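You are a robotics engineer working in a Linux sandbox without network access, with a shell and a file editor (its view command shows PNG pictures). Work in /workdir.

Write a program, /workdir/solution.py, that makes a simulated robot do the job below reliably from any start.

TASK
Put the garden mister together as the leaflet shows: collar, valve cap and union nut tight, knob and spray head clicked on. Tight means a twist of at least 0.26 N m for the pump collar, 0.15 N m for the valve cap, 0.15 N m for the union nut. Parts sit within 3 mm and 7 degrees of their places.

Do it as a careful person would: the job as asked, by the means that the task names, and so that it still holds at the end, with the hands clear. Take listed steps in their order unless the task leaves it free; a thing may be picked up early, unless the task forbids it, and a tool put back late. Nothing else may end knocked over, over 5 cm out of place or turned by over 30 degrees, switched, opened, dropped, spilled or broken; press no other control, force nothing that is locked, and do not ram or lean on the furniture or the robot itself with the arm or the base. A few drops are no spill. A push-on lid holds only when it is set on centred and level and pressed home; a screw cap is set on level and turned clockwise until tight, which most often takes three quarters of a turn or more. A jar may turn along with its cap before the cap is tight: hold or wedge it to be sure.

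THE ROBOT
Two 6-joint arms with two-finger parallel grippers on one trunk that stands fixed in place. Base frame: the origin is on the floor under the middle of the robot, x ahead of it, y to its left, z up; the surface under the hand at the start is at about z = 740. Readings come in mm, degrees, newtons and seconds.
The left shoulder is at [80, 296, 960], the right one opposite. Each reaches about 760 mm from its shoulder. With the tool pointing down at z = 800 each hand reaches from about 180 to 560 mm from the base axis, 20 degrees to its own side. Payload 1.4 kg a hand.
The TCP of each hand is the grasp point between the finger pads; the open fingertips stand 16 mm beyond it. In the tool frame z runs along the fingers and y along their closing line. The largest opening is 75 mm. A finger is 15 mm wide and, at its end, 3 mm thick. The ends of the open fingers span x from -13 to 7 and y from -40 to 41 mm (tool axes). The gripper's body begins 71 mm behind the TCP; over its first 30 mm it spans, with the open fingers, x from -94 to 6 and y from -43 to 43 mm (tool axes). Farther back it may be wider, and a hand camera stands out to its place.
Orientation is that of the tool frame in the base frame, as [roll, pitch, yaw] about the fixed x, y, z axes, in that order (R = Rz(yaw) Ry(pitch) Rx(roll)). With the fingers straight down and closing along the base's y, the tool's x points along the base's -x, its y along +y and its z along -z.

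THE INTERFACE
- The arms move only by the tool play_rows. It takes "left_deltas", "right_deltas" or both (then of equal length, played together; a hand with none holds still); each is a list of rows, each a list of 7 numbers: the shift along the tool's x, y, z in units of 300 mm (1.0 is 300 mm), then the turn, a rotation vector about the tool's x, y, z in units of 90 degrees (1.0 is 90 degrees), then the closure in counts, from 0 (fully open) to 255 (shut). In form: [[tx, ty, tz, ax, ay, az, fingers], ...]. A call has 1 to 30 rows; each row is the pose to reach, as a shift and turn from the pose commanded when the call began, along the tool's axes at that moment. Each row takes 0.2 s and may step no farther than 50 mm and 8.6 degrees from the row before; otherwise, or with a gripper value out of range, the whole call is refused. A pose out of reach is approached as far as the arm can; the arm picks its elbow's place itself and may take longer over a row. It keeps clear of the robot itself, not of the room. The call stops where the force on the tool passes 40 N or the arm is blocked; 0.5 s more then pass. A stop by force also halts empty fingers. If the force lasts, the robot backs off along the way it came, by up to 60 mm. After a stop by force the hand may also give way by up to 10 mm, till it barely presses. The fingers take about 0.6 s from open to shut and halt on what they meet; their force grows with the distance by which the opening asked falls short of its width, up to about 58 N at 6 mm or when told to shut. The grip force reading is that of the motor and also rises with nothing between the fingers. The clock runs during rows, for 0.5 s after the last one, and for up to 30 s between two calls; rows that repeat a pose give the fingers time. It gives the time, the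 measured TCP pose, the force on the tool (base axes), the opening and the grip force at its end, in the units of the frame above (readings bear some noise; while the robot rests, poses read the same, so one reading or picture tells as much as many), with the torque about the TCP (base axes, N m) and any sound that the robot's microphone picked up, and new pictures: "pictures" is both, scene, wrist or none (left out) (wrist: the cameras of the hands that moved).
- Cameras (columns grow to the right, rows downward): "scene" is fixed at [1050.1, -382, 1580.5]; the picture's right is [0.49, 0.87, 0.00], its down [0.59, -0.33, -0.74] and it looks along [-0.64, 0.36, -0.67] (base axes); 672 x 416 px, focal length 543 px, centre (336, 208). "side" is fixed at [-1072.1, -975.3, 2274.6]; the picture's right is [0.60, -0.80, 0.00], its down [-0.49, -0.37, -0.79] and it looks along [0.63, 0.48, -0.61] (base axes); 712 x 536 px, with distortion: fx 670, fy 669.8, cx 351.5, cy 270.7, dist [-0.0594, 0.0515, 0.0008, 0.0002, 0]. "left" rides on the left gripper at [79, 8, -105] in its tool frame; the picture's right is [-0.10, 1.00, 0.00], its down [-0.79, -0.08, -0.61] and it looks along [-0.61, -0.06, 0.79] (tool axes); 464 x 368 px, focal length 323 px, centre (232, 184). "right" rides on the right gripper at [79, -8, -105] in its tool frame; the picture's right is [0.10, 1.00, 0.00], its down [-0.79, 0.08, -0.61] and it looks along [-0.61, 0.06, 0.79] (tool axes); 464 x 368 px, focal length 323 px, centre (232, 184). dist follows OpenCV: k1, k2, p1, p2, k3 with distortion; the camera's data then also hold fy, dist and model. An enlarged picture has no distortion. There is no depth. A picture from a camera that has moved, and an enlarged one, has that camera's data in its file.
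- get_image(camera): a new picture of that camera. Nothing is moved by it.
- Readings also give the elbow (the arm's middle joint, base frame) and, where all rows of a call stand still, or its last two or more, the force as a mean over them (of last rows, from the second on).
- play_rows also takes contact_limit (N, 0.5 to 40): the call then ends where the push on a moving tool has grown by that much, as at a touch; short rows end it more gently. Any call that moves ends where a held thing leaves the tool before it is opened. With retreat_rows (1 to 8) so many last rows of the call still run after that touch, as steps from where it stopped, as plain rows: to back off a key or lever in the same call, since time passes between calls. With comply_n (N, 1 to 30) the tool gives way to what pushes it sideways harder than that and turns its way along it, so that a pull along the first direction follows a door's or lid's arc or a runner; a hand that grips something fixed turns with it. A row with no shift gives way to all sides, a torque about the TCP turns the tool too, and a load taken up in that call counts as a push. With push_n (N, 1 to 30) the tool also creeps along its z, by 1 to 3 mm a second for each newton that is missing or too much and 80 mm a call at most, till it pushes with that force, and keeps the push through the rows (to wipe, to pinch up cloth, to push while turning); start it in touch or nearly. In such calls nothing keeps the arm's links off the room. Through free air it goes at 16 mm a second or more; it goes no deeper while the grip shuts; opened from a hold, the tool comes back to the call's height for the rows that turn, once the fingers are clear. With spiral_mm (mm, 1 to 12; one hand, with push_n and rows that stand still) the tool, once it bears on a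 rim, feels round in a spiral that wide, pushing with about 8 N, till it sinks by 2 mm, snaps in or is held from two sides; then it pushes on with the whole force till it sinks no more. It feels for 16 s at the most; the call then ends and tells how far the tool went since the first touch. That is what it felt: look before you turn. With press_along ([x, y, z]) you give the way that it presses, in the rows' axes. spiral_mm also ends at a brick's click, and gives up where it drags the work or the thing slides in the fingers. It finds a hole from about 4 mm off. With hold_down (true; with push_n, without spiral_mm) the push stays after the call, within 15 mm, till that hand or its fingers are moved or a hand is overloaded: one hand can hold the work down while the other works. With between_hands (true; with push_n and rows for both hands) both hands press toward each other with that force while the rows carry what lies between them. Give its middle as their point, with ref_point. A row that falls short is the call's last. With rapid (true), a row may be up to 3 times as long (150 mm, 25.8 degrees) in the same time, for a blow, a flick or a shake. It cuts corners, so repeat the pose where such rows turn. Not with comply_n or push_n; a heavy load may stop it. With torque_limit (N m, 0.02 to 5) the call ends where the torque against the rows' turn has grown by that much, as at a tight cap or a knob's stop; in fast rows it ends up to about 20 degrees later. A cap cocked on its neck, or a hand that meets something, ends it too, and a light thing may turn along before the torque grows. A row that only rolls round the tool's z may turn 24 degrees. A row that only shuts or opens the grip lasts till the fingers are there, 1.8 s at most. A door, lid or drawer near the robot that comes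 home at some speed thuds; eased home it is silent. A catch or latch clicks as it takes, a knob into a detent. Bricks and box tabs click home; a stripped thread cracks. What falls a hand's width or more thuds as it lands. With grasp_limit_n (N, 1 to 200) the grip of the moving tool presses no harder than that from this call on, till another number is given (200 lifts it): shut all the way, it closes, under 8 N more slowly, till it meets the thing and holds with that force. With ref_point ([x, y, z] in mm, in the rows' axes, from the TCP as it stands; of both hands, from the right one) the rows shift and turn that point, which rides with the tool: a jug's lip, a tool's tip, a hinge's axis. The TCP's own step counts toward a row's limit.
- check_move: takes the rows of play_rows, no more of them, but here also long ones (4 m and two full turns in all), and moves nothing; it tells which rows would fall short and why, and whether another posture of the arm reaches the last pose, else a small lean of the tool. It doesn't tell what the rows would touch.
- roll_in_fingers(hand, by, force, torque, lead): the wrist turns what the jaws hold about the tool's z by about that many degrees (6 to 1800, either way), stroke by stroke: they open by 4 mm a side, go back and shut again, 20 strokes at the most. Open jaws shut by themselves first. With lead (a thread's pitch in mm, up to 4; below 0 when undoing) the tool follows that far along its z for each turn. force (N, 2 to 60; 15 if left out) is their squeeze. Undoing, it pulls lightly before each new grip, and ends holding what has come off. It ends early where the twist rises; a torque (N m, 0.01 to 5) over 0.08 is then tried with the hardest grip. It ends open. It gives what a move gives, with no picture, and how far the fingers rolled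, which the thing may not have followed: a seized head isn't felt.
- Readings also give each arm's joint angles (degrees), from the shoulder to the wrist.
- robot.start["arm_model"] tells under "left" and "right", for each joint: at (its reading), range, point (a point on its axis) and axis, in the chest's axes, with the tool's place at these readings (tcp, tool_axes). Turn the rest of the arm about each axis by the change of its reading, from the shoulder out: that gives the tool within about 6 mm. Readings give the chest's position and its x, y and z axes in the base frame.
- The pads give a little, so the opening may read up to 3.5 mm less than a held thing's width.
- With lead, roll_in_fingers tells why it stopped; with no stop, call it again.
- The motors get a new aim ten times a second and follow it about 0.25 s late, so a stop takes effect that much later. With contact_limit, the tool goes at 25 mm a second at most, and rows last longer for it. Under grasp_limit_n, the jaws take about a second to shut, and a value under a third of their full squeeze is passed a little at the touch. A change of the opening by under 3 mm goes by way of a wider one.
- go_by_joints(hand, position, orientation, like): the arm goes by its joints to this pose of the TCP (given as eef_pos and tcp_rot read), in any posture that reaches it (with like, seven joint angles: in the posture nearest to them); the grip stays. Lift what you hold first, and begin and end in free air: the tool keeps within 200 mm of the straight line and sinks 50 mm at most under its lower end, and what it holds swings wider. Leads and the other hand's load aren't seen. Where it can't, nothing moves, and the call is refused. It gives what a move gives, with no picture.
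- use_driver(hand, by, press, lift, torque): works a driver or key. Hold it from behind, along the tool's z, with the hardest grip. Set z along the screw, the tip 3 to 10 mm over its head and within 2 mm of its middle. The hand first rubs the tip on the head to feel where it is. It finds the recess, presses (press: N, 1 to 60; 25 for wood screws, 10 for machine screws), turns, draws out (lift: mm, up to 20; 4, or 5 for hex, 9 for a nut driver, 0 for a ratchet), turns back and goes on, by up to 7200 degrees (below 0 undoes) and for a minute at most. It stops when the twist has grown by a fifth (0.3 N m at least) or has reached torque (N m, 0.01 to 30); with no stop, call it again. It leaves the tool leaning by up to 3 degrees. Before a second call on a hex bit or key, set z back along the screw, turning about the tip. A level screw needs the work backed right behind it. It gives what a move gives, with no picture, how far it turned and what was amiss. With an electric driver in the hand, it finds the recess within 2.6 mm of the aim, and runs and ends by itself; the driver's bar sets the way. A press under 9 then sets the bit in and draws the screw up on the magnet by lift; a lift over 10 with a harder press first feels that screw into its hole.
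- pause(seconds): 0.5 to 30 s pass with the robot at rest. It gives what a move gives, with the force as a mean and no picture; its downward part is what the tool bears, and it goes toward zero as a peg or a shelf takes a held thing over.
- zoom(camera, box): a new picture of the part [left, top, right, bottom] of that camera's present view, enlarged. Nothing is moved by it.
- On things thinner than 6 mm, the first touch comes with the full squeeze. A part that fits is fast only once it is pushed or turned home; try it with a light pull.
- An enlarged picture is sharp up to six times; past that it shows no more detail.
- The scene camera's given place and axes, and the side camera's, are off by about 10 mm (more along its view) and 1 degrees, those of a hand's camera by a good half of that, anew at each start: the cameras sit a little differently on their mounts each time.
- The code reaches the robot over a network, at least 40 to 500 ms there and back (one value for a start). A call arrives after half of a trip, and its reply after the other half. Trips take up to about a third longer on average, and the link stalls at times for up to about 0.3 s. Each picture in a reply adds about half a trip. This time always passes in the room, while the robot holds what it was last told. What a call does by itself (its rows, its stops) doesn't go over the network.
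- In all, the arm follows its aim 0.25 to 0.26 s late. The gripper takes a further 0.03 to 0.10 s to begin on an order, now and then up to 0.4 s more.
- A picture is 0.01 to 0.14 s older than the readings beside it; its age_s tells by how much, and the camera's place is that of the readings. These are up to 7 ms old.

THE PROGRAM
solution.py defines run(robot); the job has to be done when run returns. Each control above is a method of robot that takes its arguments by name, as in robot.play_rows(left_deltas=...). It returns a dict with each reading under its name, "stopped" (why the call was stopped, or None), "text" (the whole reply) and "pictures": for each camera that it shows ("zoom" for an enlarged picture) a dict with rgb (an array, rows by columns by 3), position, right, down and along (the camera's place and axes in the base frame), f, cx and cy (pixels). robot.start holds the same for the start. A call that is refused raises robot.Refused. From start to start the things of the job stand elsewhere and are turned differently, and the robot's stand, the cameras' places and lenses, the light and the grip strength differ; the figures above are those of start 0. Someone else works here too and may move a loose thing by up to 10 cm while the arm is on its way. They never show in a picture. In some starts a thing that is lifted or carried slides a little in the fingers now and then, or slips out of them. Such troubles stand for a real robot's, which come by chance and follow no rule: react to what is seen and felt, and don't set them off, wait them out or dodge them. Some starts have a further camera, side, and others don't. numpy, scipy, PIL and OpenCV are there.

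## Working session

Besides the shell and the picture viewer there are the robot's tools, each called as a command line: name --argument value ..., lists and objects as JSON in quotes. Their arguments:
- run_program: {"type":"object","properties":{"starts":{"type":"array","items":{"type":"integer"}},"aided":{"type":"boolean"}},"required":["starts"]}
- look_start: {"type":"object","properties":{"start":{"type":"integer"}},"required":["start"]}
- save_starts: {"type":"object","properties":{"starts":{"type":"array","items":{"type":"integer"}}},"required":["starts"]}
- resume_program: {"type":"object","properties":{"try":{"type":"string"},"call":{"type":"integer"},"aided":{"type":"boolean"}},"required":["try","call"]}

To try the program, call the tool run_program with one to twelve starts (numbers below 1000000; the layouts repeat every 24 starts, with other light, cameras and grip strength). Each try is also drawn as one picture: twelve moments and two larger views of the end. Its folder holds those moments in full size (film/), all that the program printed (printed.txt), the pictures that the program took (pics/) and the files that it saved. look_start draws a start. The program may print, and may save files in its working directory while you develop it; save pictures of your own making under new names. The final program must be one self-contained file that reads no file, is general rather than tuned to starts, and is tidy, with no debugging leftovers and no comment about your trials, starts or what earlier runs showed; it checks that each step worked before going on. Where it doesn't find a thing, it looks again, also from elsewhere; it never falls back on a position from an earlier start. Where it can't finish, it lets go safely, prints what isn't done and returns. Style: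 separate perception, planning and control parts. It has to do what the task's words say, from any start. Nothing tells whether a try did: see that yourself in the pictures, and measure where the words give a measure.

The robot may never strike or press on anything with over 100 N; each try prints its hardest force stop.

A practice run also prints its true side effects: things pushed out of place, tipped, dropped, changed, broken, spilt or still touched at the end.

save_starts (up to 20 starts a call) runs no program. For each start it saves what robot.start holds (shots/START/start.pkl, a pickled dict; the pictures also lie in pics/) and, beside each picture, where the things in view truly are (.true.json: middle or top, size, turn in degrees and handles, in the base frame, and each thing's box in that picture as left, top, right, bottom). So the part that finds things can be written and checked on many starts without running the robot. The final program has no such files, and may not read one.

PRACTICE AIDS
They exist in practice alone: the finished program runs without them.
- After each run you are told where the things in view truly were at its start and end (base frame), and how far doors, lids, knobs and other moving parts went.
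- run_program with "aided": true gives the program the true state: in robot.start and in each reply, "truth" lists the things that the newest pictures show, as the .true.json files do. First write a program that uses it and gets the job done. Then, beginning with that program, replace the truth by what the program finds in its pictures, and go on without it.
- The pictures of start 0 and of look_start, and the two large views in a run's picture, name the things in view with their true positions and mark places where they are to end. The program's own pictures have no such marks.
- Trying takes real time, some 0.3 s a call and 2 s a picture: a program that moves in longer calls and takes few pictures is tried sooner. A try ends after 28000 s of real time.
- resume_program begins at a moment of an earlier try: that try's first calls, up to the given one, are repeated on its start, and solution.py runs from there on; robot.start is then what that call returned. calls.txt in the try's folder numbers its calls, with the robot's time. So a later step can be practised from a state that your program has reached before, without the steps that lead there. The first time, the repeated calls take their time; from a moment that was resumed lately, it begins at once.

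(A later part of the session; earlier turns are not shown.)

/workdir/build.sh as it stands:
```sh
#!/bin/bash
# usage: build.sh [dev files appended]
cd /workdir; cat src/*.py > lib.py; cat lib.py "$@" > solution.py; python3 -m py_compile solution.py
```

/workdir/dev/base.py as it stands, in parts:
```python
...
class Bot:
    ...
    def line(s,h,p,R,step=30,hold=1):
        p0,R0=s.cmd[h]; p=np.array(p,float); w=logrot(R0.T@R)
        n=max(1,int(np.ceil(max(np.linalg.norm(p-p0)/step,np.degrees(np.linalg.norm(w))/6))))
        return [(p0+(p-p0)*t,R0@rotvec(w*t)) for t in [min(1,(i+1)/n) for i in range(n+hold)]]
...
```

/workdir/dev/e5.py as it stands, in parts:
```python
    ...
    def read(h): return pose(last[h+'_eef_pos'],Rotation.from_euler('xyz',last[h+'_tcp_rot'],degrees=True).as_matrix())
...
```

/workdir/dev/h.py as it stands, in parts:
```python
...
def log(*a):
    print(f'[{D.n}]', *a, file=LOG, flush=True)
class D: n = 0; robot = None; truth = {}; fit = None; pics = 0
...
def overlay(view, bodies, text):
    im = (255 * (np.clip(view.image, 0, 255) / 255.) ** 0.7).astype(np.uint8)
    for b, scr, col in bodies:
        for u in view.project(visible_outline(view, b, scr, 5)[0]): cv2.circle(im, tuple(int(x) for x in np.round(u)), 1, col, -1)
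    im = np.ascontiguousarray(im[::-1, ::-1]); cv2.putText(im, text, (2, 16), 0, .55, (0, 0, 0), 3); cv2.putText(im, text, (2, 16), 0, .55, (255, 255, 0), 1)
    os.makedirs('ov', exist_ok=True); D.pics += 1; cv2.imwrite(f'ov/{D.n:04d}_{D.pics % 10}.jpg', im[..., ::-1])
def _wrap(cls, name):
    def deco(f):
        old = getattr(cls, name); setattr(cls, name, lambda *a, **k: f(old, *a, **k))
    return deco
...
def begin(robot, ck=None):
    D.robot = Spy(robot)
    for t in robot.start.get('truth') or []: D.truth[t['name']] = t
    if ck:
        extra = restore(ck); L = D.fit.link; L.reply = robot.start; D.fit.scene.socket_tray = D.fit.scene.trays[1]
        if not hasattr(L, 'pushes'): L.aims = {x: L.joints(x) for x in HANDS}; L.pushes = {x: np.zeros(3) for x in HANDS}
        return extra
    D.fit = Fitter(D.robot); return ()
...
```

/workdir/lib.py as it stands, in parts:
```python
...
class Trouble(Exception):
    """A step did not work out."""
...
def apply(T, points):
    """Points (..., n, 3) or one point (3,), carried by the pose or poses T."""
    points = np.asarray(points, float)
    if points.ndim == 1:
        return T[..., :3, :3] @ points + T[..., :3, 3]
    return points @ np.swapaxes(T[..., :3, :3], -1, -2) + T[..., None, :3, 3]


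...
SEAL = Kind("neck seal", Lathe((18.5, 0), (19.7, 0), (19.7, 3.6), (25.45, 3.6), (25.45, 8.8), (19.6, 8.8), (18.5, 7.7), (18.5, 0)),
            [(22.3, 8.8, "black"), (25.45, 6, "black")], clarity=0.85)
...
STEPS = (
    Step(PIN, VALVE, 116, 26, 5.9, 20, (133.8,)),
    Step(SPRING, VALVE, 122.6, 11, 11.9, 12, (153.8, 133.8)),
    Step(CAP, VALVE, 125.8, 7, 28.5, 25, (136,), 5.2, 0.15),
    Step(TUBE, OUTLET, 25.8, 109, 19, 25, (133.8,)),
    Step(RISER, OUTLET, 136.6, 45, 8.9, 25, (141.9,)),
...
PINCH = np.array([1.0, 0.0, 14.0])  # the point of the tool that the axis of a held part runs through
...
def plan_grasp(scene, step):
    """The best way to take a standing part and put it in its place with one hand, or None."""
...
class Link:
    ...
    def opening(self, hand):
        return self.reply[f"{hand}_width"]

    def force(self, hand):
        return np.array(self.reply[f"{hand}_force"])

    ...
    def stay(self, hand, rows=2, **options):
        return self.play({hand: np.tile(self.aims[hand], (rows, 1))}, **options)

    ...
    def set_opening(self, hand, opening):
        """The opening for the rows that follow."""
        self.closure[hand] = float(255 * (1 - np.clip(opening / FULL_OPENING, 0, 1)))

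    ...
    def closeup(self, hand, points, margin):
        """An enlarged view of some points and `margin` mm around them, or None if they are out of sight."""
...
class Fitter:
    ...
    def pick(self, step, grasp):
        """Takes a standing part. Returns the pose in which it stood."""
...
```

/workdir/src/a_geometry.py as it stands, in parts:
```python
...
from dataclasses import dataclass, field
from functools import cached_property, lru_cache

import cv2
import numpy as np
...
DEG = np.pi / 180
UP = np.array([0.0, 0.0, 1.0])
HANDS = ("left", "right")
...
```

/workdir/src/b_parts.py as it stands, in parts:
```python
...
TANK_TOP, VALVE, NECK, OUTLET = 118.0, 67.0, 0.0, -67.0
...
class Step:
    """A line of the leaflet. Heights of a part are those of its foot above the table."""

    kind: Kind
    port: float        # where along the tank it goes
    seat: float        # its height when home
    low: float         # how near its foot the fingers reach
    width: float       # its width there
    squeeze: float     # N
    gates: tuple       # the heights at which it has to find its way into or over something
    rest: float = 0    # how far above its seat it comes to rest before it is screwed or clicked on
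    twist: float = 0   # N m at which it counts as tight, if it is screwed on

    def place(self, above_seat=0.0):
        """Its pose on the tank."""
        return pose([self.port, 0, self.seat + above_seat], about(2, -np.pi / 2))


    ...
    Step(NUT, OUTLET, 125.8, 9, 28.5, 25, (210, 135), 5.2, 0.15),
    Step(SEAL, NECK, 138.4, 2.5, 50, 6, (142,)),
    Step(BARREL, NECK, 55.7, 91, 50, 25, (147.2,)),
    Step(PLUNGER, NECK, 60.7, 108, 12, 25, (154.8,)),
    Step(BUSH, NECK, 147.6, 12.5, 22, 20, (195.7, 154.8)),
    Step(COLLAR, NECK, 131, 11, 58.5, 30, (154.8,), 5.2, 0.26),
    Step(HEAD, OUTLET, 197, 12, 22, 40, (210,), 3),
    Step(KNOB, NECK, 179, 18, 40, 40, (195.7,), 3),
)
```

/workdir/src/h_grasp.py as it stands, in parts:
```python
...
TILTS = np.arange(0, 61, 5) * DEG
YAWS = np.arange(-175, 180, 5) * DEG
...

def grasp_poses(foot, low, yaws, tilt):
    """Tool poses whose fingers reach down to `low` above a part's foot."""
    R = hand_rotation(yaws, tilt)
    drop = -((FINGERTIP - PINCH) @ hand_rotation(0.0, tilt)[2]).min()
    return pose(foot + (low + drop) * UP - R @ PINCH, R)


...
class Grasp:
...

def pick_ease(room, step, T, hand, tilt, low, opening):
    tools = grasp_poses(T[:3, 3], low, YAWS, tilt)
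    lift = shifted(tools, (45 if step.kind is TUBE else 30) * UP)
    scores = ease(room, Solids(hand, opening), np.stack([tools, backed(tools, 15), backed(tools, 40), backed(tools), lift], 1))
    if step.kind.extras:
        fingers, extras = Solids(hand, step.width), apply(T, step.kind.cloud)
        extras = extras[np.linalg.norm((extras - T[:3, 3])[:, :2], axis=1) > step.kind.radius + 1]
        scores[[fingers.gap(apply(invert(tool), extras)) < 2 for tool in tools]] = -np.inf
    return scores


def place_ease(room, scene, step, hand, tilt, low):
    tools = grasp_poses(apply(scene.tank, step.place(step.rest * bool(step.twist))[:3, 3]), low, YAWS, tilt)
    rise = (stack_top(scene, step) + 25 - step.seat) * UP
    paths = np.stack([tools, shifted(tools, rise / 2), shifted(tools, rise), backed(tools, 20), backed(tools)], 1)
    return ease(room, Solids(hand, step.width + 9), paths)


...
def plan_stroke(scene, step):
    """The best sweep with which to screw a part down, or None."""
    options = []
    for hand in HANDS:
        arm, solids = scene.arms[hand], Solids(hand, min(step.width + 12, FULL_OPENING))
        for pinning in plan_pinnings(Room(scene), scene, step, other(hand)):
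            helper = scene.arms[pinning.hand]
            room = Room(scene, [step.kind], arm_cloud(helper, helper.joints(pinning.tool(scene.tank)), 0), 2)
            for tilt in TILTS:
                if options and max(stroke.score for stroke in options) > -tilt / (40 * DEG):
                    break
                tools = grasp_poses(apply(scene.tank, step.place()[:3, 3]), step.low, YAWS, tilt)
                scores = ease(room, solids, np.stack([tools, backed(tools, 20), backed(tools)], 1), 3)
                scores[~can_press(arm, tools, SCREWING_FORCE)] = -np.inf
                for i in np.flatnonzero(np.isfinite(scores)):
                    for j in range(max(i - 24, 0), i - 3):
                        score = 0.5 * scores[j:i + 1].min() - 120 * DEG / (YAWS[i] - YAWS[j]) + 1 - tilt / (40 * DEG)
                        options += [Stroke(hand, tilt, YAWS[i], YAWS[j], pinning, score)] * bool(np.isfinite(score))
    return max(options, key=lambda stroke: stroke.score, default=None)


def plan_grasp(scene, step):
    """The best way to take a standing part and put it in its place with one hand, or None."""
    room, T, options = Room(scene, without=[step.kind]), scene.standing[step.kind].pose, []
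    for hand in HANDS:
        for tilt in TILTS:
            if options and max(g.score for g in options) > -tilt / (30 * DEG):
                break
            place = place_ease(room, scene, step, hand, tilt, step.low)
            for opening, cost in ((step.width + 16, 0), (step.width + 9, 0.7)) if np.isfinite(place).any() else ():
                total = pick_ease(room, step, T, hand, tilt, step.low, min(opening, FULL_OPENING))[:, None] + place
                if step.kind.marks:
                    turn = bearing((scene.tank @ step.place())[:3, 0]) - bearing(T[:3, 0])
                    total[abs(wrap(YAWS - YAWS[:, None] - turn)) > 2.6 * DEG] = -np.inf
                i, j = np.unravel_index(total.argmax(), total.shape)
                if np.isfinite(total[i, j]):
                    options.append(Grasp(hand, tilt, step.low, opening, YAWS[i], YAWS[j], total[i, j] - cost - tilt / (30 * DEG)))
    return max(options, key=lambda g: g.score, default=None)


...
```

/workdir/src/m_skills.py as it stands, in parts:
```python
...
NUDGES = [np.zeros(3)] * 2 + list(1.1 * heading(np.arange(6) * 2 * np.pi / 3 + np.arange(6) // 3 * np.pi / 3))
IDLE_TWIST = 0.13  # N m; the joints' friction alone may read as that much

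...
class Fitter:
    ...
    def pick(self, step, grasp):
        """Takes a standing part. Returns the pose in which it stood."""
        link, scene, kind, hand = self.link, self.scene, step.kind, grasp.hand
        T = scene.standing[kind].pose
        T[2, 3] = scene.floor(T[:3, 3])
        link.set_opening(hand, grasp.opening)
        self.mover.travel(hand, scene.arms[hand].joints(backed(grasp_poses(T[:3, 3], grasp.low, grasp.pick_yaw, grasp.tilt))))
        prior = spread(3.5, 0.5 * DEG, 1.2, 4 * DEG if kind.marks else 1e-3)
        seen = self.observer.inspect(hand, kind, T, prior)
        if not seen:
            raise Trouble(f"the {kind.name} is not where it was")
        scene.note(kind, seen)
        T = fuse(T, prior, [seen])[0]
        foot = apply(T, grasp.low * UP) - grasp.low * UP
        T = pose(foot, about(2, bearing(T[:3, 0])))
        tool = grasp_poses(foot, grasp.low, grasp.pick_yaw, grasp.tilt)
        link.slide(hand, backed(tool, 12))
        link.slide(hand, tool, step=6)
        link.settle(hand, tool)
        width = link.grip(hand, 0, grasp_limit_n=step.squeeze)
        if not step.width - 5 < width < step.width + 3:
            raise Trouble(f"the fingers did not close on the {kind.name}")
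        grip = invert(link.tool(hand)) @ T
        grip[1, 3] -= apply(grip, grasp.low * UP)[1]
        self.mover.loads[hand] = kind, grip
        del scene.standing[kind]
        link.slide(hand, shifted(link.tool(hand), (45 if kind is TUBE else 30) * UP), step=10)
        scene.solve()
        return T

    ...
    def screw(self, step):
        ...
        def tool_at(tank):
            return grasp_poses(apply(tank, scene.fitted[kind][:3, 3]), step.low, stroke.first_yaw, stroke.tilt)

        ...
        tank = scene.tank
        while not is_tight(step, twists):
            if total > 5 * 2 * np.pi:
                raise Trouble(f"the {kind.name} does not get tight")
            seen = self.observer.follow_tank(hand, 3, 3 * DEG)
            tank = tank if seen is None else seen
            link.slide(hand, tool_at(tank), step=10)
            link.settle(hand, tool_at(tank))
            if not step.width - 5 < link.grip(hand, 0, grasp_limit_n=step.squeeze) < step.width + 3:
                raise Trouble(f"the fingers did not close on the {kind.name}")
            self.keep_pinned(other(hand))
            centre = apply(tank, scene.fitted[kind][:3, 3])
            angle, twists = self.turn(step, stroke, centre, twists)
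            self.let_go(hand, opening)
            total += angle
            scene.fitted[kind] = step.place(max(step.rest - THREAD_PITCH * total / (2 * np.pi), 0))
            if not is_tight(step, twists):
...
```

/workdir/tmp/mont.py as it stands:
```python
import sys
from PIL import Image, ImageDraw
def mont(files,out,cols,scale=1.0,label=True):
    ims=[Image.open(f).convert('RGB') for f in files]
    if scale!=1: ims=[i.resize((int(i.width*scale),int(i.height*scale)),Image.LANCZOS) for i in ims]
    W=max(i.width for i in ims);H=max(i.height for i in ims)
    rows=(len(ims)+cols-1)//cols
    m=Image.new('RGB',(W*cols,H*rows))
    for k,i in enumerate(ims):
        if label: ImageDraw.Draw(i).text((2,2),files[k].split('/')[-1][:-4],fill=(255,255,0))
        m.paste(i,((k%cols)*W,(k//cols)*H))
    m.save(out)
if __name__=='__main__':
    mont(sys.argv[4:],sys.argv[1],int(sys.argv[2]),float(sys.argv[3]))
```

View /workdir/runs/025_start2/film.png

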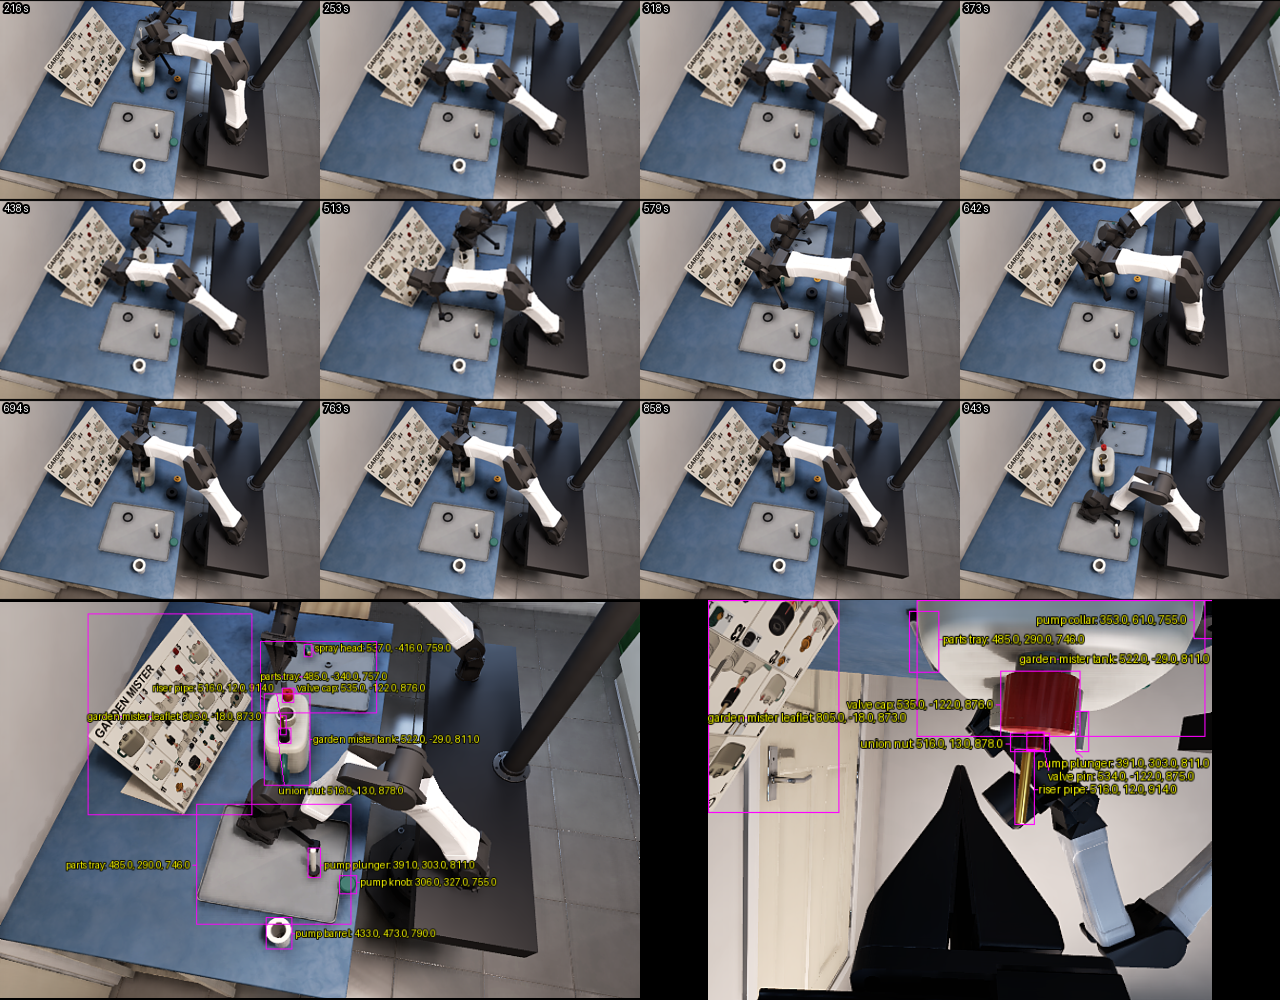

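```bash
cd /workdir && sed -i "s/link.grip(hand, 0, grasp_limit_n=step.squeeze) < step.width + 3/link.grip(hand, 0, grasp_limit_n=SCREWING_SQUEEZE) < step.width + 3/; s/^IDLE_TWIST = /SCREWING_SQUEEZE = 45.0\nIDLE_TWIST = /" src/m_skills.py && sed -i "1s/.*/CK='\/workdir\/runs\/025_start2\/ck_nut_tight.pkl'; FIRST=6/" dev/x1.py && cat >> dev/h.py <<'E'
@_wrap(Link, 'grip')
def _(old, s, hand, opening, **k):
    r = old(s, hand, opening, **k)
    if k: log('  grip', hand, r, k, s.reply[hand + '_grasp_force'], s.force(hand))
    return r
E
sed -i 's/if not step.width - 5 < width < step.width + 3:/if not step.width - 5 - 10 * (kind is SEAL) < width < step.width + 3 + 10 * (kind is SEAL):/' src/m_skills.py; ./build.sh dev/h.py dev/x1.py
```

```text
(no output)
```

resume_program --try "025_start2" --call 591 --aided true

```text
start 2: the program ran to its end; ended at 946 s after 8 calls; force stops 0; side effects: mister seal is still touched; picture: runs/026_start2/film.png
truly, at the start (base frame, mm): garden mister tank middle [518.0, -31.0, 811.0], turned -85.0 degrees; neck seal middle [551.0, 233.0, 748.0], turned 152.0 degrees; pump barrel middle [433.0, 473.0, 790.0], turned -135.0 degrees; pump plunger middle [391.0, 303.0, 811.0], turned 125.0 degrees; guide bush middle [336.0, -40.0, 752.0], turned -175.0 degrees; valve pin middle [358.0, -111.0, 759.0], turned -105.0 degrees; valve spring middle [385.0, -36.0, 750.0], turned 85.0 degrees; dip tube middle [585.0, -270.0, 802.0], turned -90.0 degrees; riser pipe middle [472.0, -188.0, 777.0], turned 29.0 degrees; pump collar middle [353.0, 61.0, 755.0], turned 77.0 degrees; pump knob middle [306.0, 327.0, 755.0], turned 17.0 degrees; valve cap middle [679.0, -488.0, 751.0], turned 5.0 degrees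; union nut middle [482.0, -420.0, 757.0], turned 58.0 degrees; spray head middle [537.0, -416.0, 759.0], turned -157.0 degrees; parts tray middle [485.0, -340.0, 757.0], turned -90.0 degrees; parts tray middle [485.0, 290.0, 746.0], turned -90.0 degrees
truly, at the end (base frame, mm): garden mister tank middle [523.0, -29.0, 811.0], turned -83.0 degrees; neck seal middle [551.0, 236.0, 749.0], turned 152.0 degrees; pump barrel middle [433.0, 473.0, 790.0], turned -135.0 degrees; pump plunger middle [391.0, 303.0, 811.0], turned 125.0 degrees; guide bush middle [336.0, -40.0, 752.0], turned -175.0 degrees; valve pin middle [534.0, -122.0, 875.0], turned -111.0 degrees; dip tube middle [518.0, 13.0, 824.0], turned -93.0 degrees; riser pipe middle [518.0, 13.0, 914.0], turned 10.0 degrees; pump collar middle [353.0, 61.0, 755.0], turned 77.0 degrees; pump knob middle [306.0, 327.0, 755.0], turned 17.0 degrees; valve cap middle [534.0, -122.0, 876.0], turned -159.0 degrees; union nut middle [518.0, 13.0, 878.0], turned -87.0 degrees; spray head middle [537.0, -416.0, 759.0], turned -157.0 degrees; parts tray middle [485.0, 290.0, 746.0], turned -90.0 degrees; parts tray middle [485.0, -340.0, 757.0], turned -90.0 degrees; garden mister leaflet middle [805.0, -18.0, 873.0], turned -101.0 degrees
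s did not close on the {kind.name}")
<run_path>.Trouble: the fingers did not close on the neck seal
```

```bash
cd /workdir && d=$(ls -d runs/* | tail -1); echo $d; wc -l $d/log.txt; grep -v "  twist\|inspect right tank\|inspect left tank" $d/log.txt | cut -c1-200 | tail -60
```

```text
runs/026_start2
13 runs/026_start2/log.txt
[591] ===== neck seal left 45
[593] inspect left neck seal [559.6 232.5 744. ] 0.67/1.0 [2.1 1.8 1.3]
[599]   grip left 27.2 {'grasp_limit_n': 6} 5.7 [0.  0.2 2.5]
[599] Traceback (most recent call last):
  File "solution.py", line 2099, in run
    try: f(robot)
         ~^^^^^^^
  File "solution.py", line 2123, in run
    T=f.pick(st,g); feel(h,'lifted')
  File "solution.py", line 1826, in pick
    raise Trouble(f"the fingers did not close on the {kind.name}")
<run_path>.Trouble: the fingers did not close on the neck seal
```

```bash
cd /workdir && cat > dev/x6.py <<'E'
@guarded
def run(robot):
    begin(robot,'/workdir/runs/025_start2/ck_nut_tight.pkl'); f=D.fit; link,scene=f.link,f.scene; st=STEPS[6]
    g=plan_grasp(scene,st); h=g.hand
    def grip(hand,opening,**k):
        for o in (56,52,48,44,40,30):
            link.set_opening(h,o); link.stay(h,3); v=link.closeup(h,apply(scene.standing[SEAL].pose,SEAL.cloud),12)
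            log(o,link.opening(h),link.reply[h+'_grasp_force']); overlay(v,[],str(o))
        raise Trouble('end')
    link.grip=grip
    f.pick(st,g)
E
./build.sh dev/h.py dev/x6.py
```

```text
(no output)
```

resume_program --try "025_start2" --call 591 --aided true

```text
start 2: the program ran to its end; ended at 953 s after 17 calls; force stops 0; side effects: mister seal is still touched; picture: runs/027_start2/film.png
truly, at the start (base frame, mm): garden mister tank middle [518.0, -31.0, 811.0], turned -85.0 degrees; neck seal middle [551.0, 233.0, 748.0], turned 152.0 degrees; pump barrel middle [433.0, 473.0, 790.0], turned -135.0 degrees; pump plunger middle [391.0, 303.0, 811.0], turned 125.0 degrees; guide bush middle [336.0, -40.0, 752.0], turned -175.0 degrees; valve pin middle [358.0, -111.0, 759.0], turned -105.0 degrees; valve spring middle [385.0, -36.0, 750.0], turned 85.0 degrees; dip tube middle [585.0, -270.0, 802.0], turned -90.0 degrees; riser pipe middle [472.0, -188.0, 777.0], turned 29.0 degrees; pump collar middle [353.0, 61.0, 755.0], turned 77.0 degrees; pump knob middle [306.0, 327.0, 755.0], turned 17.0 degrees; valve cap middle [679.0, -488.0, 751.0], turned 5.0 degrees; union nut middle [482.0, -420.0, 757.0], turned 58.0 degrees; spray head middle [537.0, -416.0, 759.0], turned -157.0 degrees; parts tray middle [485.0, -340.0, 757.0], turned -90.0 degrees; parts tray middle [485.0, 290.0, 746.0], turned -90.0 degrees
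truly, at the end (base frame, mm): garden mister tank middle [523.0, -29.0, 811.0], turned -83.0 degrees; neck seal middle [555.0, 234.0, 749.0], turned 153.0 degrees; pump barrel middle [433.0, 473.0, 790.0], turned -135.0 degrees; pump plunger middle [391.0, 303.0, 811.0], turned 125.0 degrees; guide bush middle [336.0, -40.0, 752.0], turned -175.0 degrees; valve pin middle [534.0, -122.0, 875.0], turned -111.0 degrees; riser pipe middle [518.0, 13.0, 914.0], turned 10.0 degrees; pump collar middle [353.0, 61.0, 755.0], turned 77.0 degrees; pump knob middle [306.0, 327.0, 755.0], turned 17.0 degrees; valve cap middle [534.0, -122.0, 876.0], turned -159.0 degrees; union nut middle [518.0, 13.0, 878.0], turned -87.0 degrees; spray head middle [537.0, -416.0, 759.0], turned -157.0 degrees; parts tray middle [485.0, 290.0, 746.0], turned -90.0 degrees; parts tray middle [485.0, -340.0, 757.0], turned -90.0 degrees; garden mister leaflet middle [805.0, -18.0, 873.0], turned -101.0 degrees
.squeeze)
  File "solution.py", line 2115, in grip
    raise Trouble('end')
<run_path>.Trouble: end
```

```bash
cd /workdir && d=$(ls -d runs/* | tail -1); echo $d; head -7 $d/log.txt | cut -c1-200; rm -f tmp/v.png; python3 tmp/mont.py tmp/v.png 3 0.8 $(ls $d/ov/* | tail -6)
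```

```text
runs/027_start2
[593] inspect left neck seal [559.6 232.5 744. ] 0.66/1.0 [2.2 1.6 1.3]
[598] 56 57.4 0.0
[600] 52 52.0 0.1
[602] 48 51.4 1.8
[604] 44 43.4 2.1
[606] 40 40.3 1.8
[608] 30 28.8 3.5
```

View /workdir/tmp/v.png

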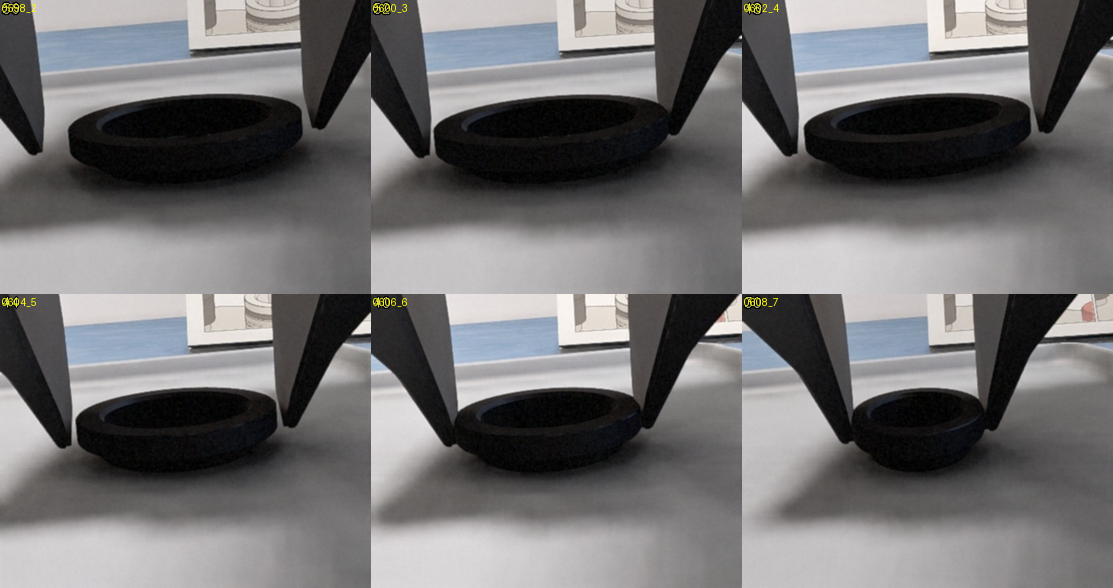

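```bash
cd /workdir && python3 - <<'E'
p='src/b_parts.py'; s=open(p).read()
s=s.replace('''    twist: float = 0   # N m at which it counts as tight, if it is screwed on
''','''    twist: float = 0   # N m at which it counts as tight, if it is screwed on
    wall: float = 0    # the radius of its wall, if it is so soft that it has to be taken by that
''')
s=s.replace("Step(SEAL, NECK, 138.4, 2.5, 50, 6, (142,)),","Step(SEAL, NECK, 138.4, 4, 7, 12, (142,), wall=22),")
open(p,'w').write(s)
p='src/h_grasp.py'; s=open(p).read()
s=s.replace('''def grasp_poses(foot, low, yaws, tilt):
    """Tool poses whose fingers reach down to `low` above a part's foot."""''','''def grasp_poses(foot, low, yaws, tilt, aside=0.0):
    """Tool poses whose fingers reach down to `low` above a part's foot, with its axis `aside` along the closing line."""''')
s=s.replace("- R @ PINCH, R)","- R @ (PINCH + [0, aside, 0]), R)")
s=s.replace('''    low: float
    opening: float''','''    aside: float
    opening: float''')
s=s.replace('''def pick_ease(room, step, T, hand, tilt, low, opening):
    tools = grasp_poses(T[:3, 3], low, YAWS, tilt)''','''def pick_ease(room, step, T, hand, tilt, aside, opening):
    tools = grasp_poses(T[:3, 3], step.low, YAWS, tilt, aside)''')
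s=s.replace('''def place_ease(room, scene, step, hand, tilt, low):
    tools = grasp_poses(apply(scene.tank, step.place(step.rest * bool(step.twist))[:3, 3]), low, YAWS, tilt)''','''def place_ease(room, scene, step, hand, tilt, aside):
    tools = grasp_poses(apply(scene.tank, step.place(step.rest * bool(step.twist))[:3, 3]), step.low, YAWS, tilt, aside)''')
s=s.replace('''    for hand in HANDS:
        for tilt in TILTS:
            if options and max(g.score for g in options) > -tilt / (30 * DEG):
                break
            place = place_ease(room, scene, step, hand, tilt, step.low)''','''    for hand, aside in product(HANDS, {step.wall, -step.wall}):
        for tilt in TILTS:
            if options and max(g.score for g in options) > -tilt / (30 * DEG):
                break
            place = place_ease(room, scene, step, hand, tilt, aside)''')
s=s.replace("pick_ease(room, step, T, hand, tilt, step.low, min(","pick_ease(room, step, T, hand, tilt, aside, min(")
s=s.replace("Grasp(hand, tilt, step.low, opening,","Grasp(hand, tilt, aside, opening,")
open(p,'w').write(s)
p='src/a_geometry.py'; s=open(p).read()
s=s.replace("from functools import cached_property, lru_cache\n","from functools import cached_property, lru_cache\nfrom itertools import product\n")
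open(p,'w').write(s)
p='src/m_skills.py'; s=open(p).read()
s=s.replace("grasp.low, grasp.pick_yaw, grasp.tilt)","step.low, grasp.pick_yaw, grasp.tilt, grasp.aside)")
s=s.replace("grasp.low","step.low")
s=s.replace(" - 10 * (kind is SEAL)","").replace(" + 10 * (kind is SEAL)","")
s=s.replace("grip[1, 3] -= apply(grip, step.low * UP)[1]","grip[1, 3] += grasp.aside - apply(grip, step.low * UP)[1]")
open(p,'w').write(s)
E
./build.sh dev/h.py dev/x1.py
```

```text
(no output)
```

resume_program --try "025_start2" --call 591 --aided true

```text
start 2: the program ran to its end; ended at 1220 s after 203 calls; force stops 0; side effects: mister collar is still touched; picture: runs/028_start2/film.png
truly, at the start (base frame, mm): garden mister tank middle [518.0, -31.0, 811.0], turned -85.0 degrees; neck seal middle [551.0, 233.0, 748.0], turned 152.0 degrees; pump barrel middle [433.0, 473.0, 790.0], turned -135.0 degrees; pump plunger middle [391.0, 303.0, 811.0], turned 125.0 degrees; guide bush middle [336.0, -40.0, 752.0], turned -175.0 degrees; valve pin middle [358.0, -111.0, 759.0], turned -105.0 degrees; valve spring middle [385.0, -36.0, 750.0], turned 85.0 degrees; dip tube middle [585.0, -270.0, 802.0], turned -90.0 degrees; riser pipe middle [472.0, -188.0, 777.0], turned 29.0 degrees; pump collar middle [353.0, 61.0, 755.0], turned 77.0 degrees; pump knob middle [306.0, 327.0, 755.0], turned 17.0 degrees; valve cap middle [679.0, -488.0, 751.0], turned 5.0 degrees; union nut middle [482.0, -420.0, 757.0], turned 58.0 degrees; spray head middle [537.0, -416.0, 759.0], turned -157.0 degrees; parts tray middle [485.0, -340.0, 757.0], turned -90.0 degrees; parts tray middle [485.0, 290.0, 746.0], turned -90.0 degrees
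truly, at the end (base frame, mm): garden mister tank middle [522.0, -29.0, 811.0], turned -83.0 degrees; neck seal middle [525.0, -54.0, 882.0], turned 141.0 degrees; pump barrel middle [525.0, -54.0, 845.0], turned -141.0 degrees; pump plunger middle [525.0, -54.0, 867.0], turned 130.0 degrees; guide bush middle [525.0, -54.0, 899.0], turned 144.0 degrees; valve pin middle [533.0, -122.0, 875.0], turned -111.0 degrees; riser pipe middle [517.0, 13.0, 914.0], turned 10.0 degrees; pump collar middle [525.0, -55.0, 894.0], turned 77.0 degrees; pump knob middle [306.0, 327.0, 755.0], turned 17.0 degrees; valve cap middle [534.0, -122.0, 876.0], turned -159.0 degrees; union nut middle [517.0, 13.0, 878.0], turned -87.0 degrees; spray head middle [537.0, -416.0, 759.0], turned -157.0 degrees; garden mister leaflet middle [805.0, -18.0, 873.0], turned -101.0 degrees; parts tray middle [485.0, -340.0, 757.0], turned -90.0 degrees; parts tray middle [485.0, 290.0, 746.0], turned -90.0 degrees
me} does not go down to its seat")
<run_path>.Trouble: the pump collar does not go down to its seat
```

```bash
cd /workdir && d=$(ls -d runs/* | tail -1); echo $d; wc -l $d/log.txt; grep -v "  twist\|inspect right tank\|inspect left tank\|align\|grip right 5\|grip left 5" $d/log.txt | cut -c1-200 | tail -70
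```

```text
runs/028_start2
102 runs/028_start2/log.txt
[591] ===== neck seal left 40
[593] inspect left neck seal [559.6 232.5 744. ] 0.69/1.0 [1.9 0.5 1.3]
[599]   grip left 6.5 {'grasp_limit_n': 12} 43.9 [-0.4 -1.1  1.2]
[600]   feel lifted F [ 0.2 -0.8 -0.2] M [-0.02, -0.01, -0.03] w 6.5 g 43.6
[626]   feel sink 137 short 2.2 F [1.9 0.3 2.8] M [0.03, 0.03, 0.0] w 6.5 g 44.1
[627]   feel sink 137 short 1.7 F [0.7 0.5 5.2] M [0.01, -0.02, -0.03] w 6.5 g 43.5
[628] truth ('neck seal', ([526.0, -55.0, 883.0], [879.0, 888.0], 142.0, 0))
[628] checkpoint seal_in
[631] truth ('neck seal', ([526.0, -55.0, 882.0], [878.0, 887.0], 142.0, 0)) ('tank', ([523.0, -29.0, 811.0], [740.0, 882.0], -83.0, 0))
[632] checkpoint seal
[632] ===== pump barrel left 55
[634] inspect left pump barrel [441.7 474.3 740. ] 0.74/0.8 [-1.4  0.9  1.6]
[640]   grip left 49.2 {'grasp_limit_n': 25} 22.5 [ 0.6  1.3 -0.5]
[641]   feel lifted F [ 0.8  0.6 -1.4] M [0.01, -0.01, 0.01] w 49.2 g 22.9
[673]   feel sink 142 short -0.2 F [ 1.4 -1.1 -0.1] M [0.04, 0.0, 0.04] w 49.2 g 22.9
[674]   feel sink 55 short 2.9 F [ 0.2 -0.5  0.7] M [0.01, 0.03, -0.02] w 49.2 g 22.7
[675] truth ('pump barrel', ([526.0, -54.0, 846.0], [796.0, 896.0], -140.0, 0))
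[675] checkpoint barrel_in
[678] truth ('pump barrel', ([526.0, -54.0, 845.0], [795.0, 895.0], -140.0, 0)) ('tank', ([523.0, -29.0, 811.0], [740.0, 882.0], -83.0, 0))
[679] checkpoint barrel
[679] ===== pump plunger left 50
[681] inspect left pump plunger [397.8 304.2 744. ] 0.77/0.4 [ 1.4 -0.5  0.1]
[687]   grip left 10.9 {'grasp_limit_n': 25} 27.6 [ 0.2 -0.1 -0.8]
[688]   feel lifted F [ 0.2 -0.5 -1.5] M [-0.02, -0.02, -0.01] w 10.9 g 27.6
[704]   feel sink 150 short 2.5 F [ 1.6 -2.2  0.9] M [-0.02, 0.02, 0.01] w 10.9 g 27.8
[705]   feel sink 60 short 1.3 F [-0.5 -0.2 -0.1] M [0.02, -0.01, -0.02] w 10.9 g 27.3
[706] truth ('pump plunger', ([525.0, -53.0, 869.0], [801.0, 936.0], 130.0, 1))
[706] checkpoint plunger_in
[709] truth ('pump plunger', ([525.0, -54.0, 867.0], [799.0, 934.0], 130.0, 0)) ('tank', ([523.0, -29.0, 811.0], [740.0, 882.0], -83.0, 0))
[710] checkpoint plunger
[710] ===== guide bush right 30
[713] inspect right guide bush [342.8 -40.3 740. ] 0.72/1.0 [-0.  -0.2  3.4]
[717]   grip right 19.8 {'grasp_limit_n': 20} 17.0 [ 0.2  0.1 -0.1]
[718]   feel lifted F [ 0.6  0.8 -0.9] M [-0.02, -0.03, 0.03] w 19.8 g 16.9
[732]   feel sink 191 short -4.6 F [ 2.1  1.4 -0.4] M [0.01, 0.0, 0.0] w 19.8 g 17.2
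[746]   feel sink 150 short 4.4 F [-0.2  0.4  5.4] M [-0.02, -0.06, 0.01] w 19.8 g 17.1
[752]   feel sink 150 short 1.4 F [0.8 0.6 0.6] M [-0.04, 0.01, -0.01] w 19.8 g 16.6
[753]   feel sink 147 short 1.7 F [-0.2  0.3  4.7] M [-0.05, -0.01, -0.03] w 19.8 g 17.0
[754] truth ('guide bush', ([526.0, -54.0, 899.0], [887.0, 911.0], 144.0, 0))
[754] checkpoint bush_in
[757] truth ('guide bush', ([526.0, -54.0, 899.0], [887.0, 911.0], 144.0, 0)) ('tank', ([523.0, -29.0, 811.0], [740.0, 882.0], -83.0, 0))
[758] checkpoint bush
[758] ===== pump collar right 35
[760] inspect right pump collar [360.   60.2 740. ] 0.71/1.0 [-1.6 -1.1  3.2]
[767]   feel lifted F [ 0.7 -0.1 -0.6] M [0.01, 0.01, -0.01] w 57.6 g 30.3
[793]   feel sink 150 short -0.0 F [0.2 0.1 1. ] M [-0.03, 0.03, 0.0] w 57.6 g 30.3
[794]   feel sink 135 short 4.8 F [-0.6 -0.8  7.2] M [-0.17, 0.01, -0.01] w 57.6 g 29.4
[794] Traceback (most recent call last):
  File "solution.py", line 2101, in run
    try: f(robot)
         ~^^^^^^^
  File "solution.py", line 2126, in run
    al=f.insert(st,h,about(2,g.place_yaw-g.pick_yaw)@T[:3,:3]); peek(st.kind); checkpoint(name+'_in',al,g)
  File "solution.py", line 1918, in insert
    raise Trouble(f"the {kind.name} does not go down to its seat")
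<run_path>.Trouble: the pump collar does not go down to its seat
```

```bash
cd /workdir && sed -i "s/Step(COLLAR, NECK, 131, 11, 58.5, 30, (154.8,), 5.2, 0.26)/Step(COLLAR, NECK, 131, 11, 58.5, 30, (154.8,), 8.3, 0.26)/; s/Step(PLUNGER, NECK, 60.7,/Step(PLUNGER, NECK, 59.5,/; s/Step(BARREL, NECK, 55.7,/Step(BARREL, NECK, 55.4,/; s/(195.7, 154.8)/(194.5, 154.6)/; s/40, 40, (195.7,)/40, 40, (194.5,)/" src/b_parts.py && sed -i "1s/.*/CK='\/workdir\/runs\/028_start2\/ck_bush.pkl'; FIRST=10/" dev/x1.py && ./build.sh dev/h.py dev/x1.py
```

```text
(no output)
```

resume_program --try "028_start2" --call 758 --aided true

```text
start 2: the program ran to its end; ended at 1399 s after 148 calls; force stops 0; side effects: mister collar is still touched; picture: runs/029_start2/film.png
truly, at the start (base frame, mm): garden mister tank middle [518.0, -31.0, 811.0], turned -85.0 degrees; neck seal middle [551.0, 233.0, 748.0], turned 152.0 degrees; pump barrel middle [433.0, 473.0, 790.0], turned -135.0 degrees; pump plunger middle [391.0, 303.0, 811.0], turned 125.0 degrees; guide bush middle [336.0, -40.0, 752.0], turned -175.0 degrees; valve pin middle [358.0, -111.0, 759.0], turned -105.0 degrees; valve spring middle [385.0, -36.0, 750.0], turned 85.0 degrees; dip tube middle [585.0, -270.0, 802.0], turned -90.0 degrees; riser pipe middle [472.0, -188.0, 777.0], turned 29.0 degrees; pump collar middle [353.0, 61.0, 755.0], turned 77.0 degrees; pump knob middle [306.0, 327.0, 755.0], turned 17.0 degrees; valve cap middle [679.0, -488.0, 751.0], turned 5.0 degrees; union nut middle [482.0, -420.0, 757.0], turned 58.0 degrees; spray head middle [537.0, -416.0, 759.0], turned -157.0 degrees; parts tray middle [485.0, -340.0, 757.0], turned -90.0 degrees; parts tray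 middle [485.0, 290.0, 746.0], turned -90.0 degrees
truly, at the end (base frame, mm): garden mister tank middle [527.0, -57.0, 811.0], turned -91.0 degrees; neck seal middle [526.0, -84.0, 882.0], turned 135.0 degrees; pump barrel middle [526.0, -84.0, 845.0], turned -147.0 degrees; pump plunger middle [357.0, -60.0, 751.0], turned -100.0 degrees; guide bush middle [321.0, -88.0, 752.0], turned -105.0 degrees; valve pin middle [525.0, -151.0, 875.0], turned -118.0 degrees; riser pipe middle [527.0, -16.0, 914.0], turned 3.0 degrees; pump collar middle [526.0, -83.0, 890.0], turned -29.0 degrees; pump knob middle [306.0, 327.0, 755.0], turned 17.0 degrees; valve cap middle [526.0, -151.0, 876.0], turned -166.0 degrees; union nut middle [527.0, -15.0, 878.0], turned -94.0 degrees; spray head middle [537.0, -416.0, 759.0], turned -157.0 degrees; parts tray middle [485.0, 290.0, 746.0], turned -90.0 degrees; garden mister leaflet middle [805.0, -18.0, 873.0], turned -101.0 degrees; parts tray middle [485.0, -340.0, 757.0], turned -90.0 degrees
did not close on the {kind.name}")
<run_path>.Trouble: the fingers did not close on the pump collar
```

```bash
cd /workdir && d=$(ls -d runs/* | tail -1); echo $d; wc -l $d/log.txt; grep -v "  twist\|inspect right tank\|inspect left tank\|align\|grip right 5\|grip left 5" $d/log.txt | cut -c1-170 | tail -60
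```

```text
runs/029_start2
73 runs/029_start2/log.txt
[758] ===== pump collar right 35
[760] inspect right pump collar [360.   60.2 740. ] 0.72/1.0 [-1.6  1.7  3.9]
[767]   feel lifted F [ 1.3  1.6 -2.1] M [-0.04, 0.01, 0.06] w 57.6 g 30.0
[782]   feel sink 150 short 0.1 F [0.4 0.1 0.2] M [-0.02, 0.03, 0.01] w 57.6 g 29.9
[783]   feel sink 138 short 0.6 F [0.4 0.9 0.2] M [-0.19, 0.05, -0.01] w 57.6 g 28.9
[784] truth ('pump collar', ([527.0, -56.0, 894.0], [879.0, 909.0], 63.0, 0))
[784] checkpoint collar_in
[787] truth ('pump collar', ([527.0, -56.0, 894.0], [879.0, 909.0], 63.0, 0)) ('tank', ([524.0, -30.0, 811.0], [740.0, 882.0], -83.0, 0))
[788] checkpoint collar
[803]   press left 13.0 [ 1.3 -0.2 14.1] [557.5  38.9 868.8] []
[813] turned 80 0 pin [ 0.7 -0.1 14. ]
[814] truth ('pump collar', ([519.0, -57.0, 893.0], [878.0, 909.0], -17.0, 0)) ('tank', ([518.0, -31.0, 811.0], [740.0, 882.0], -88.0, 0))
[826] turned 80 0 pin [-0.7 -0.5 13.6]
[827] truth ('pump collar', ([521.0, -58.0, 893.0], [878.0, 908.0], -97.0, 0)) ('tank', ([520.0, -32.0, 811.0], [740.0, 882.0], -87.0, 0))
[842] turned 81 0 pin [ 0.4  0.7 13.6]
[843] truth ('pump collar', ([515.0, -57.0, 893.0], [878.0, 909.0], -173.0, 1)) ('tank', ([515.0, -32.0, 812.0], [739.0, 884.0], -91.0, 1))
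[855]   press left 13.0 [-2.8  0.  -0.1] [517.6 104.1 780.4] []
[861] turned 80 0 pin [-0.7  1.1  0.3]
[862] truth ('pump collar', ([515.0, -60.0, 892.0], [877.0, 908.0], 115.0, 1)) ('tank', ([515.0, -35.0, 812.0], [739.0, 884.0], -90.0, 1))
[874]   press left 13.0 [-1.6  0.3 10.6] [507.7 125.4 757.7] []
[878] turned 80 0 pin [-1.2  0.9 11.3]
[879] truth ('pump collar', ([508.0, -60.0, 892.0], [876.0, 907.0], 41.0, 0)) ('tank', ([512.0, -35.0, 811.0], [740.0, 883.0], -98.0, 0))
[897] turned 81 0 pin [-0.7  0.1 10. ]
[898] truth ('pump collar', ([518.0, -75.0, 897.0], [879.0, 914.0], -32.0, 5)) ('tank', ([524.0, -54.0, 816.0], [735.0, 897.0], -93.0, 5))
[906]   !! stopped in row 1 (right hand): the held thing left the tool; the commanded pose is now the measured one right joints allow a turn about the tool's z of: [190.0
[906]   grip right 16.3 {'grasp_limit_n': 45.0} 0.4 [2.3 0.8 3.2]
[906] Traceback (most recent call last):
  File "solution.py", line 2101, in run
    try: f(robot)
         ~^^^^^^^
  File "solution.py", line 2132, in run
    if st.twist: log('screwed',f.screw(st)/DEG); checkpoint(name+'_tight')
                               ~~~~~~~^^^^
  File "solution.py", line 2000, in screw
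    raise Trouble(f"the fingers did not close on the {kind.name}")
<run_path>.Trouble: the fingers did not close on the pump collar
```

View /workdir/runs/029_start2/film.png

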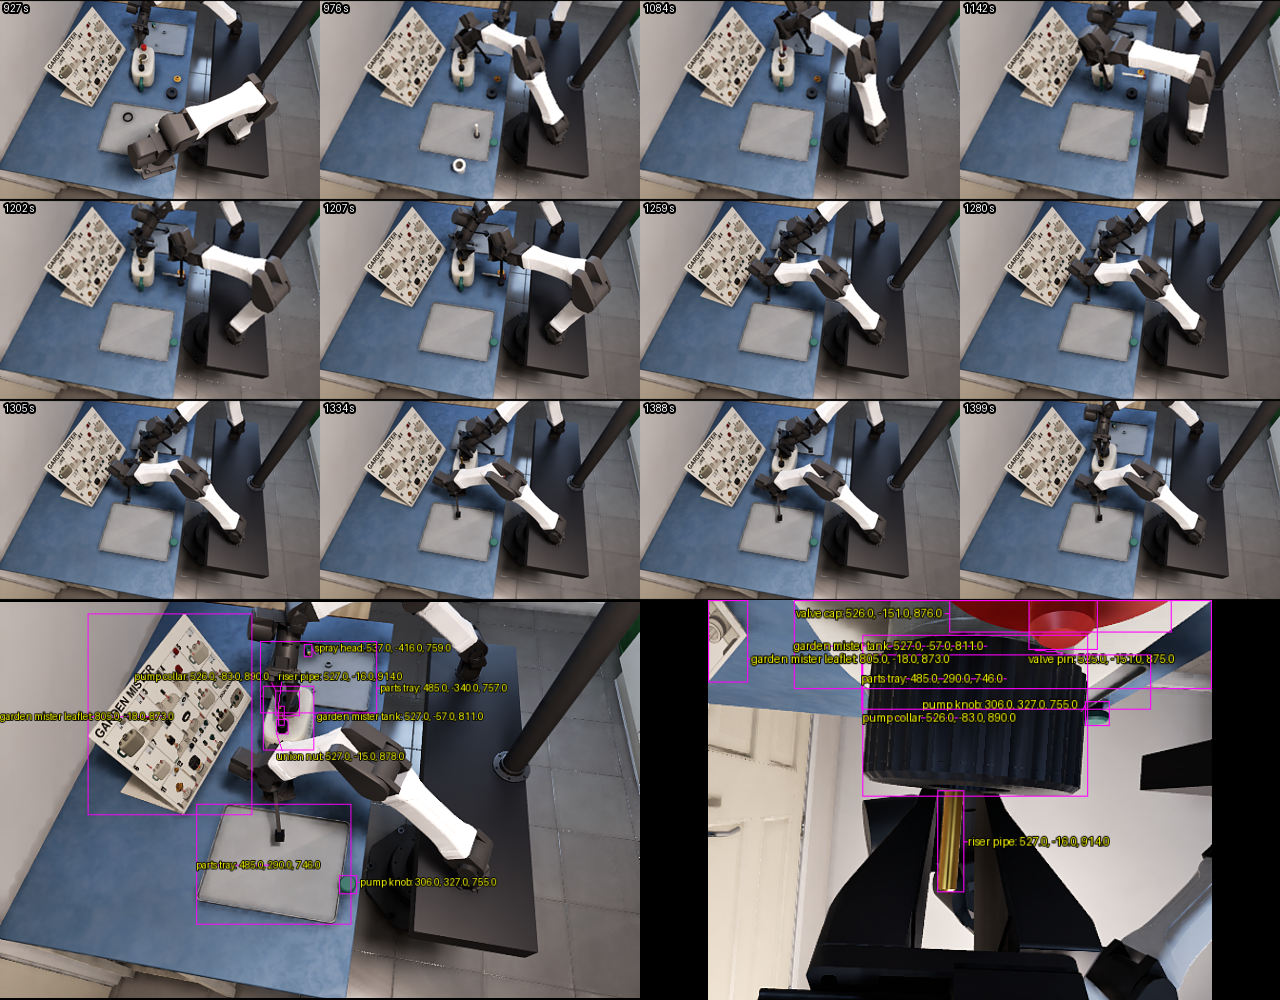

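```bash
cd /workdir && d=runs/029_start2; sed -n '/^\[788\]/,/^\[843\]/p' $d/log.txt | cut -c1-170 | head -40; cat $d/printed.txt | tail -3 | cut -c1-200; ls $d
```

```text
[788] inspect right tank [532.4 -56.8 740. ] 0.50/0.9 [ 2.  -2.7  1.7]
[788] checkpoint collar
[791] inspect left tank [535.4 -60.7 740. ] 0.69/0.5 [0.7 7.9 2.9]
[803]   press left 13.0 [ 1.3 -0.2 14.1] [557.5  38.9 868.8] []
[805] inspect right tank [535.7 -52.1 740. ] 0.44/0.7 REJECT
[810]   grip right 57.7 {'grasp_limit_n': 45.0} 40.4 [ 3.9  0.8 -0.5]
[812]    twist 0.06 yaw 134 F [4.6 0.1 5.8] [-0.8 -0.1 -6.2]
[813]    twist 0.02 yaw 100 F [ 0.2 -1.9  3.2] [ 1.5 -0.1 -5.8]
[813] turned 80 0 pin [ 0.7 -0.1 14. ]
[814] truth ('pump collar', ([519.0, -57.0, 893.0], [878.0, 909.0], -17.0, 0)) ('tank', ([518.0, -31.0, 811.0], [740.0, 882.0], -88.0, 0))
[818] inspect right tank [535.7 -52.1 740. ] 0.28/0.6 REJECT
[823]   grip right 57.7 {'grasp_limit_n': 45.0} 39.6 [-2.3 -2.3  2.2]
[825]    twist 0.11 yaw 134 F [ 0.9 -1.   5.9] [ 0.8 -0.1 -4.1]
[826]    twist 0.02 yaw 100 F [-0.6 -2.2  0.7] [ 1.3 -0.6 -3.6]
[826] turned 80 0 pin [-0.7 -0.5 13.6]
[827] truth ('pump collar', ([521.0, -58.0, 893.0], [878.0, 908.0], -97.0, 0)) ('tank', ([520.0, -32.0, 811.0], [740.0, 882.0], -87.0, 0))
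[831] inspect right tank [535.7 -52.1 740. ] 0.33/0.6 REJECT
[836]   grip right 57.2 {'grasp_limit_n': 45.0} 40.0 [ 0.5 -0.3  0.4]
[841]    twist 0.08 yaw 135 F [ 3.3 -1.1  5.6] [-0.7  1.  -5.3]
[842]    twist 0.05 yaw 99 F [-1.9 -4.4  4.1] [ 0.9  0.4 -5. ]
[842] turned 81 0 pin [ 0.4  0.7 13.6]
[843] truth ('pump collar', ([515.0, -57.0, 893.0], [878.0, 909.0], -173.0, 1)) ('tank', ([515.0, -32.0, 812.0], [739.0, 884.0], -91.0, 1))
did not close on the {kind.name}")
<run_path>.Trouble: the fingers did not close on the pump collar

calls.txt
ck_collar.pkl
ck_collar_in.pkl
film
film.png
log.txt
ov
pics
printed.txt
solution.py
```

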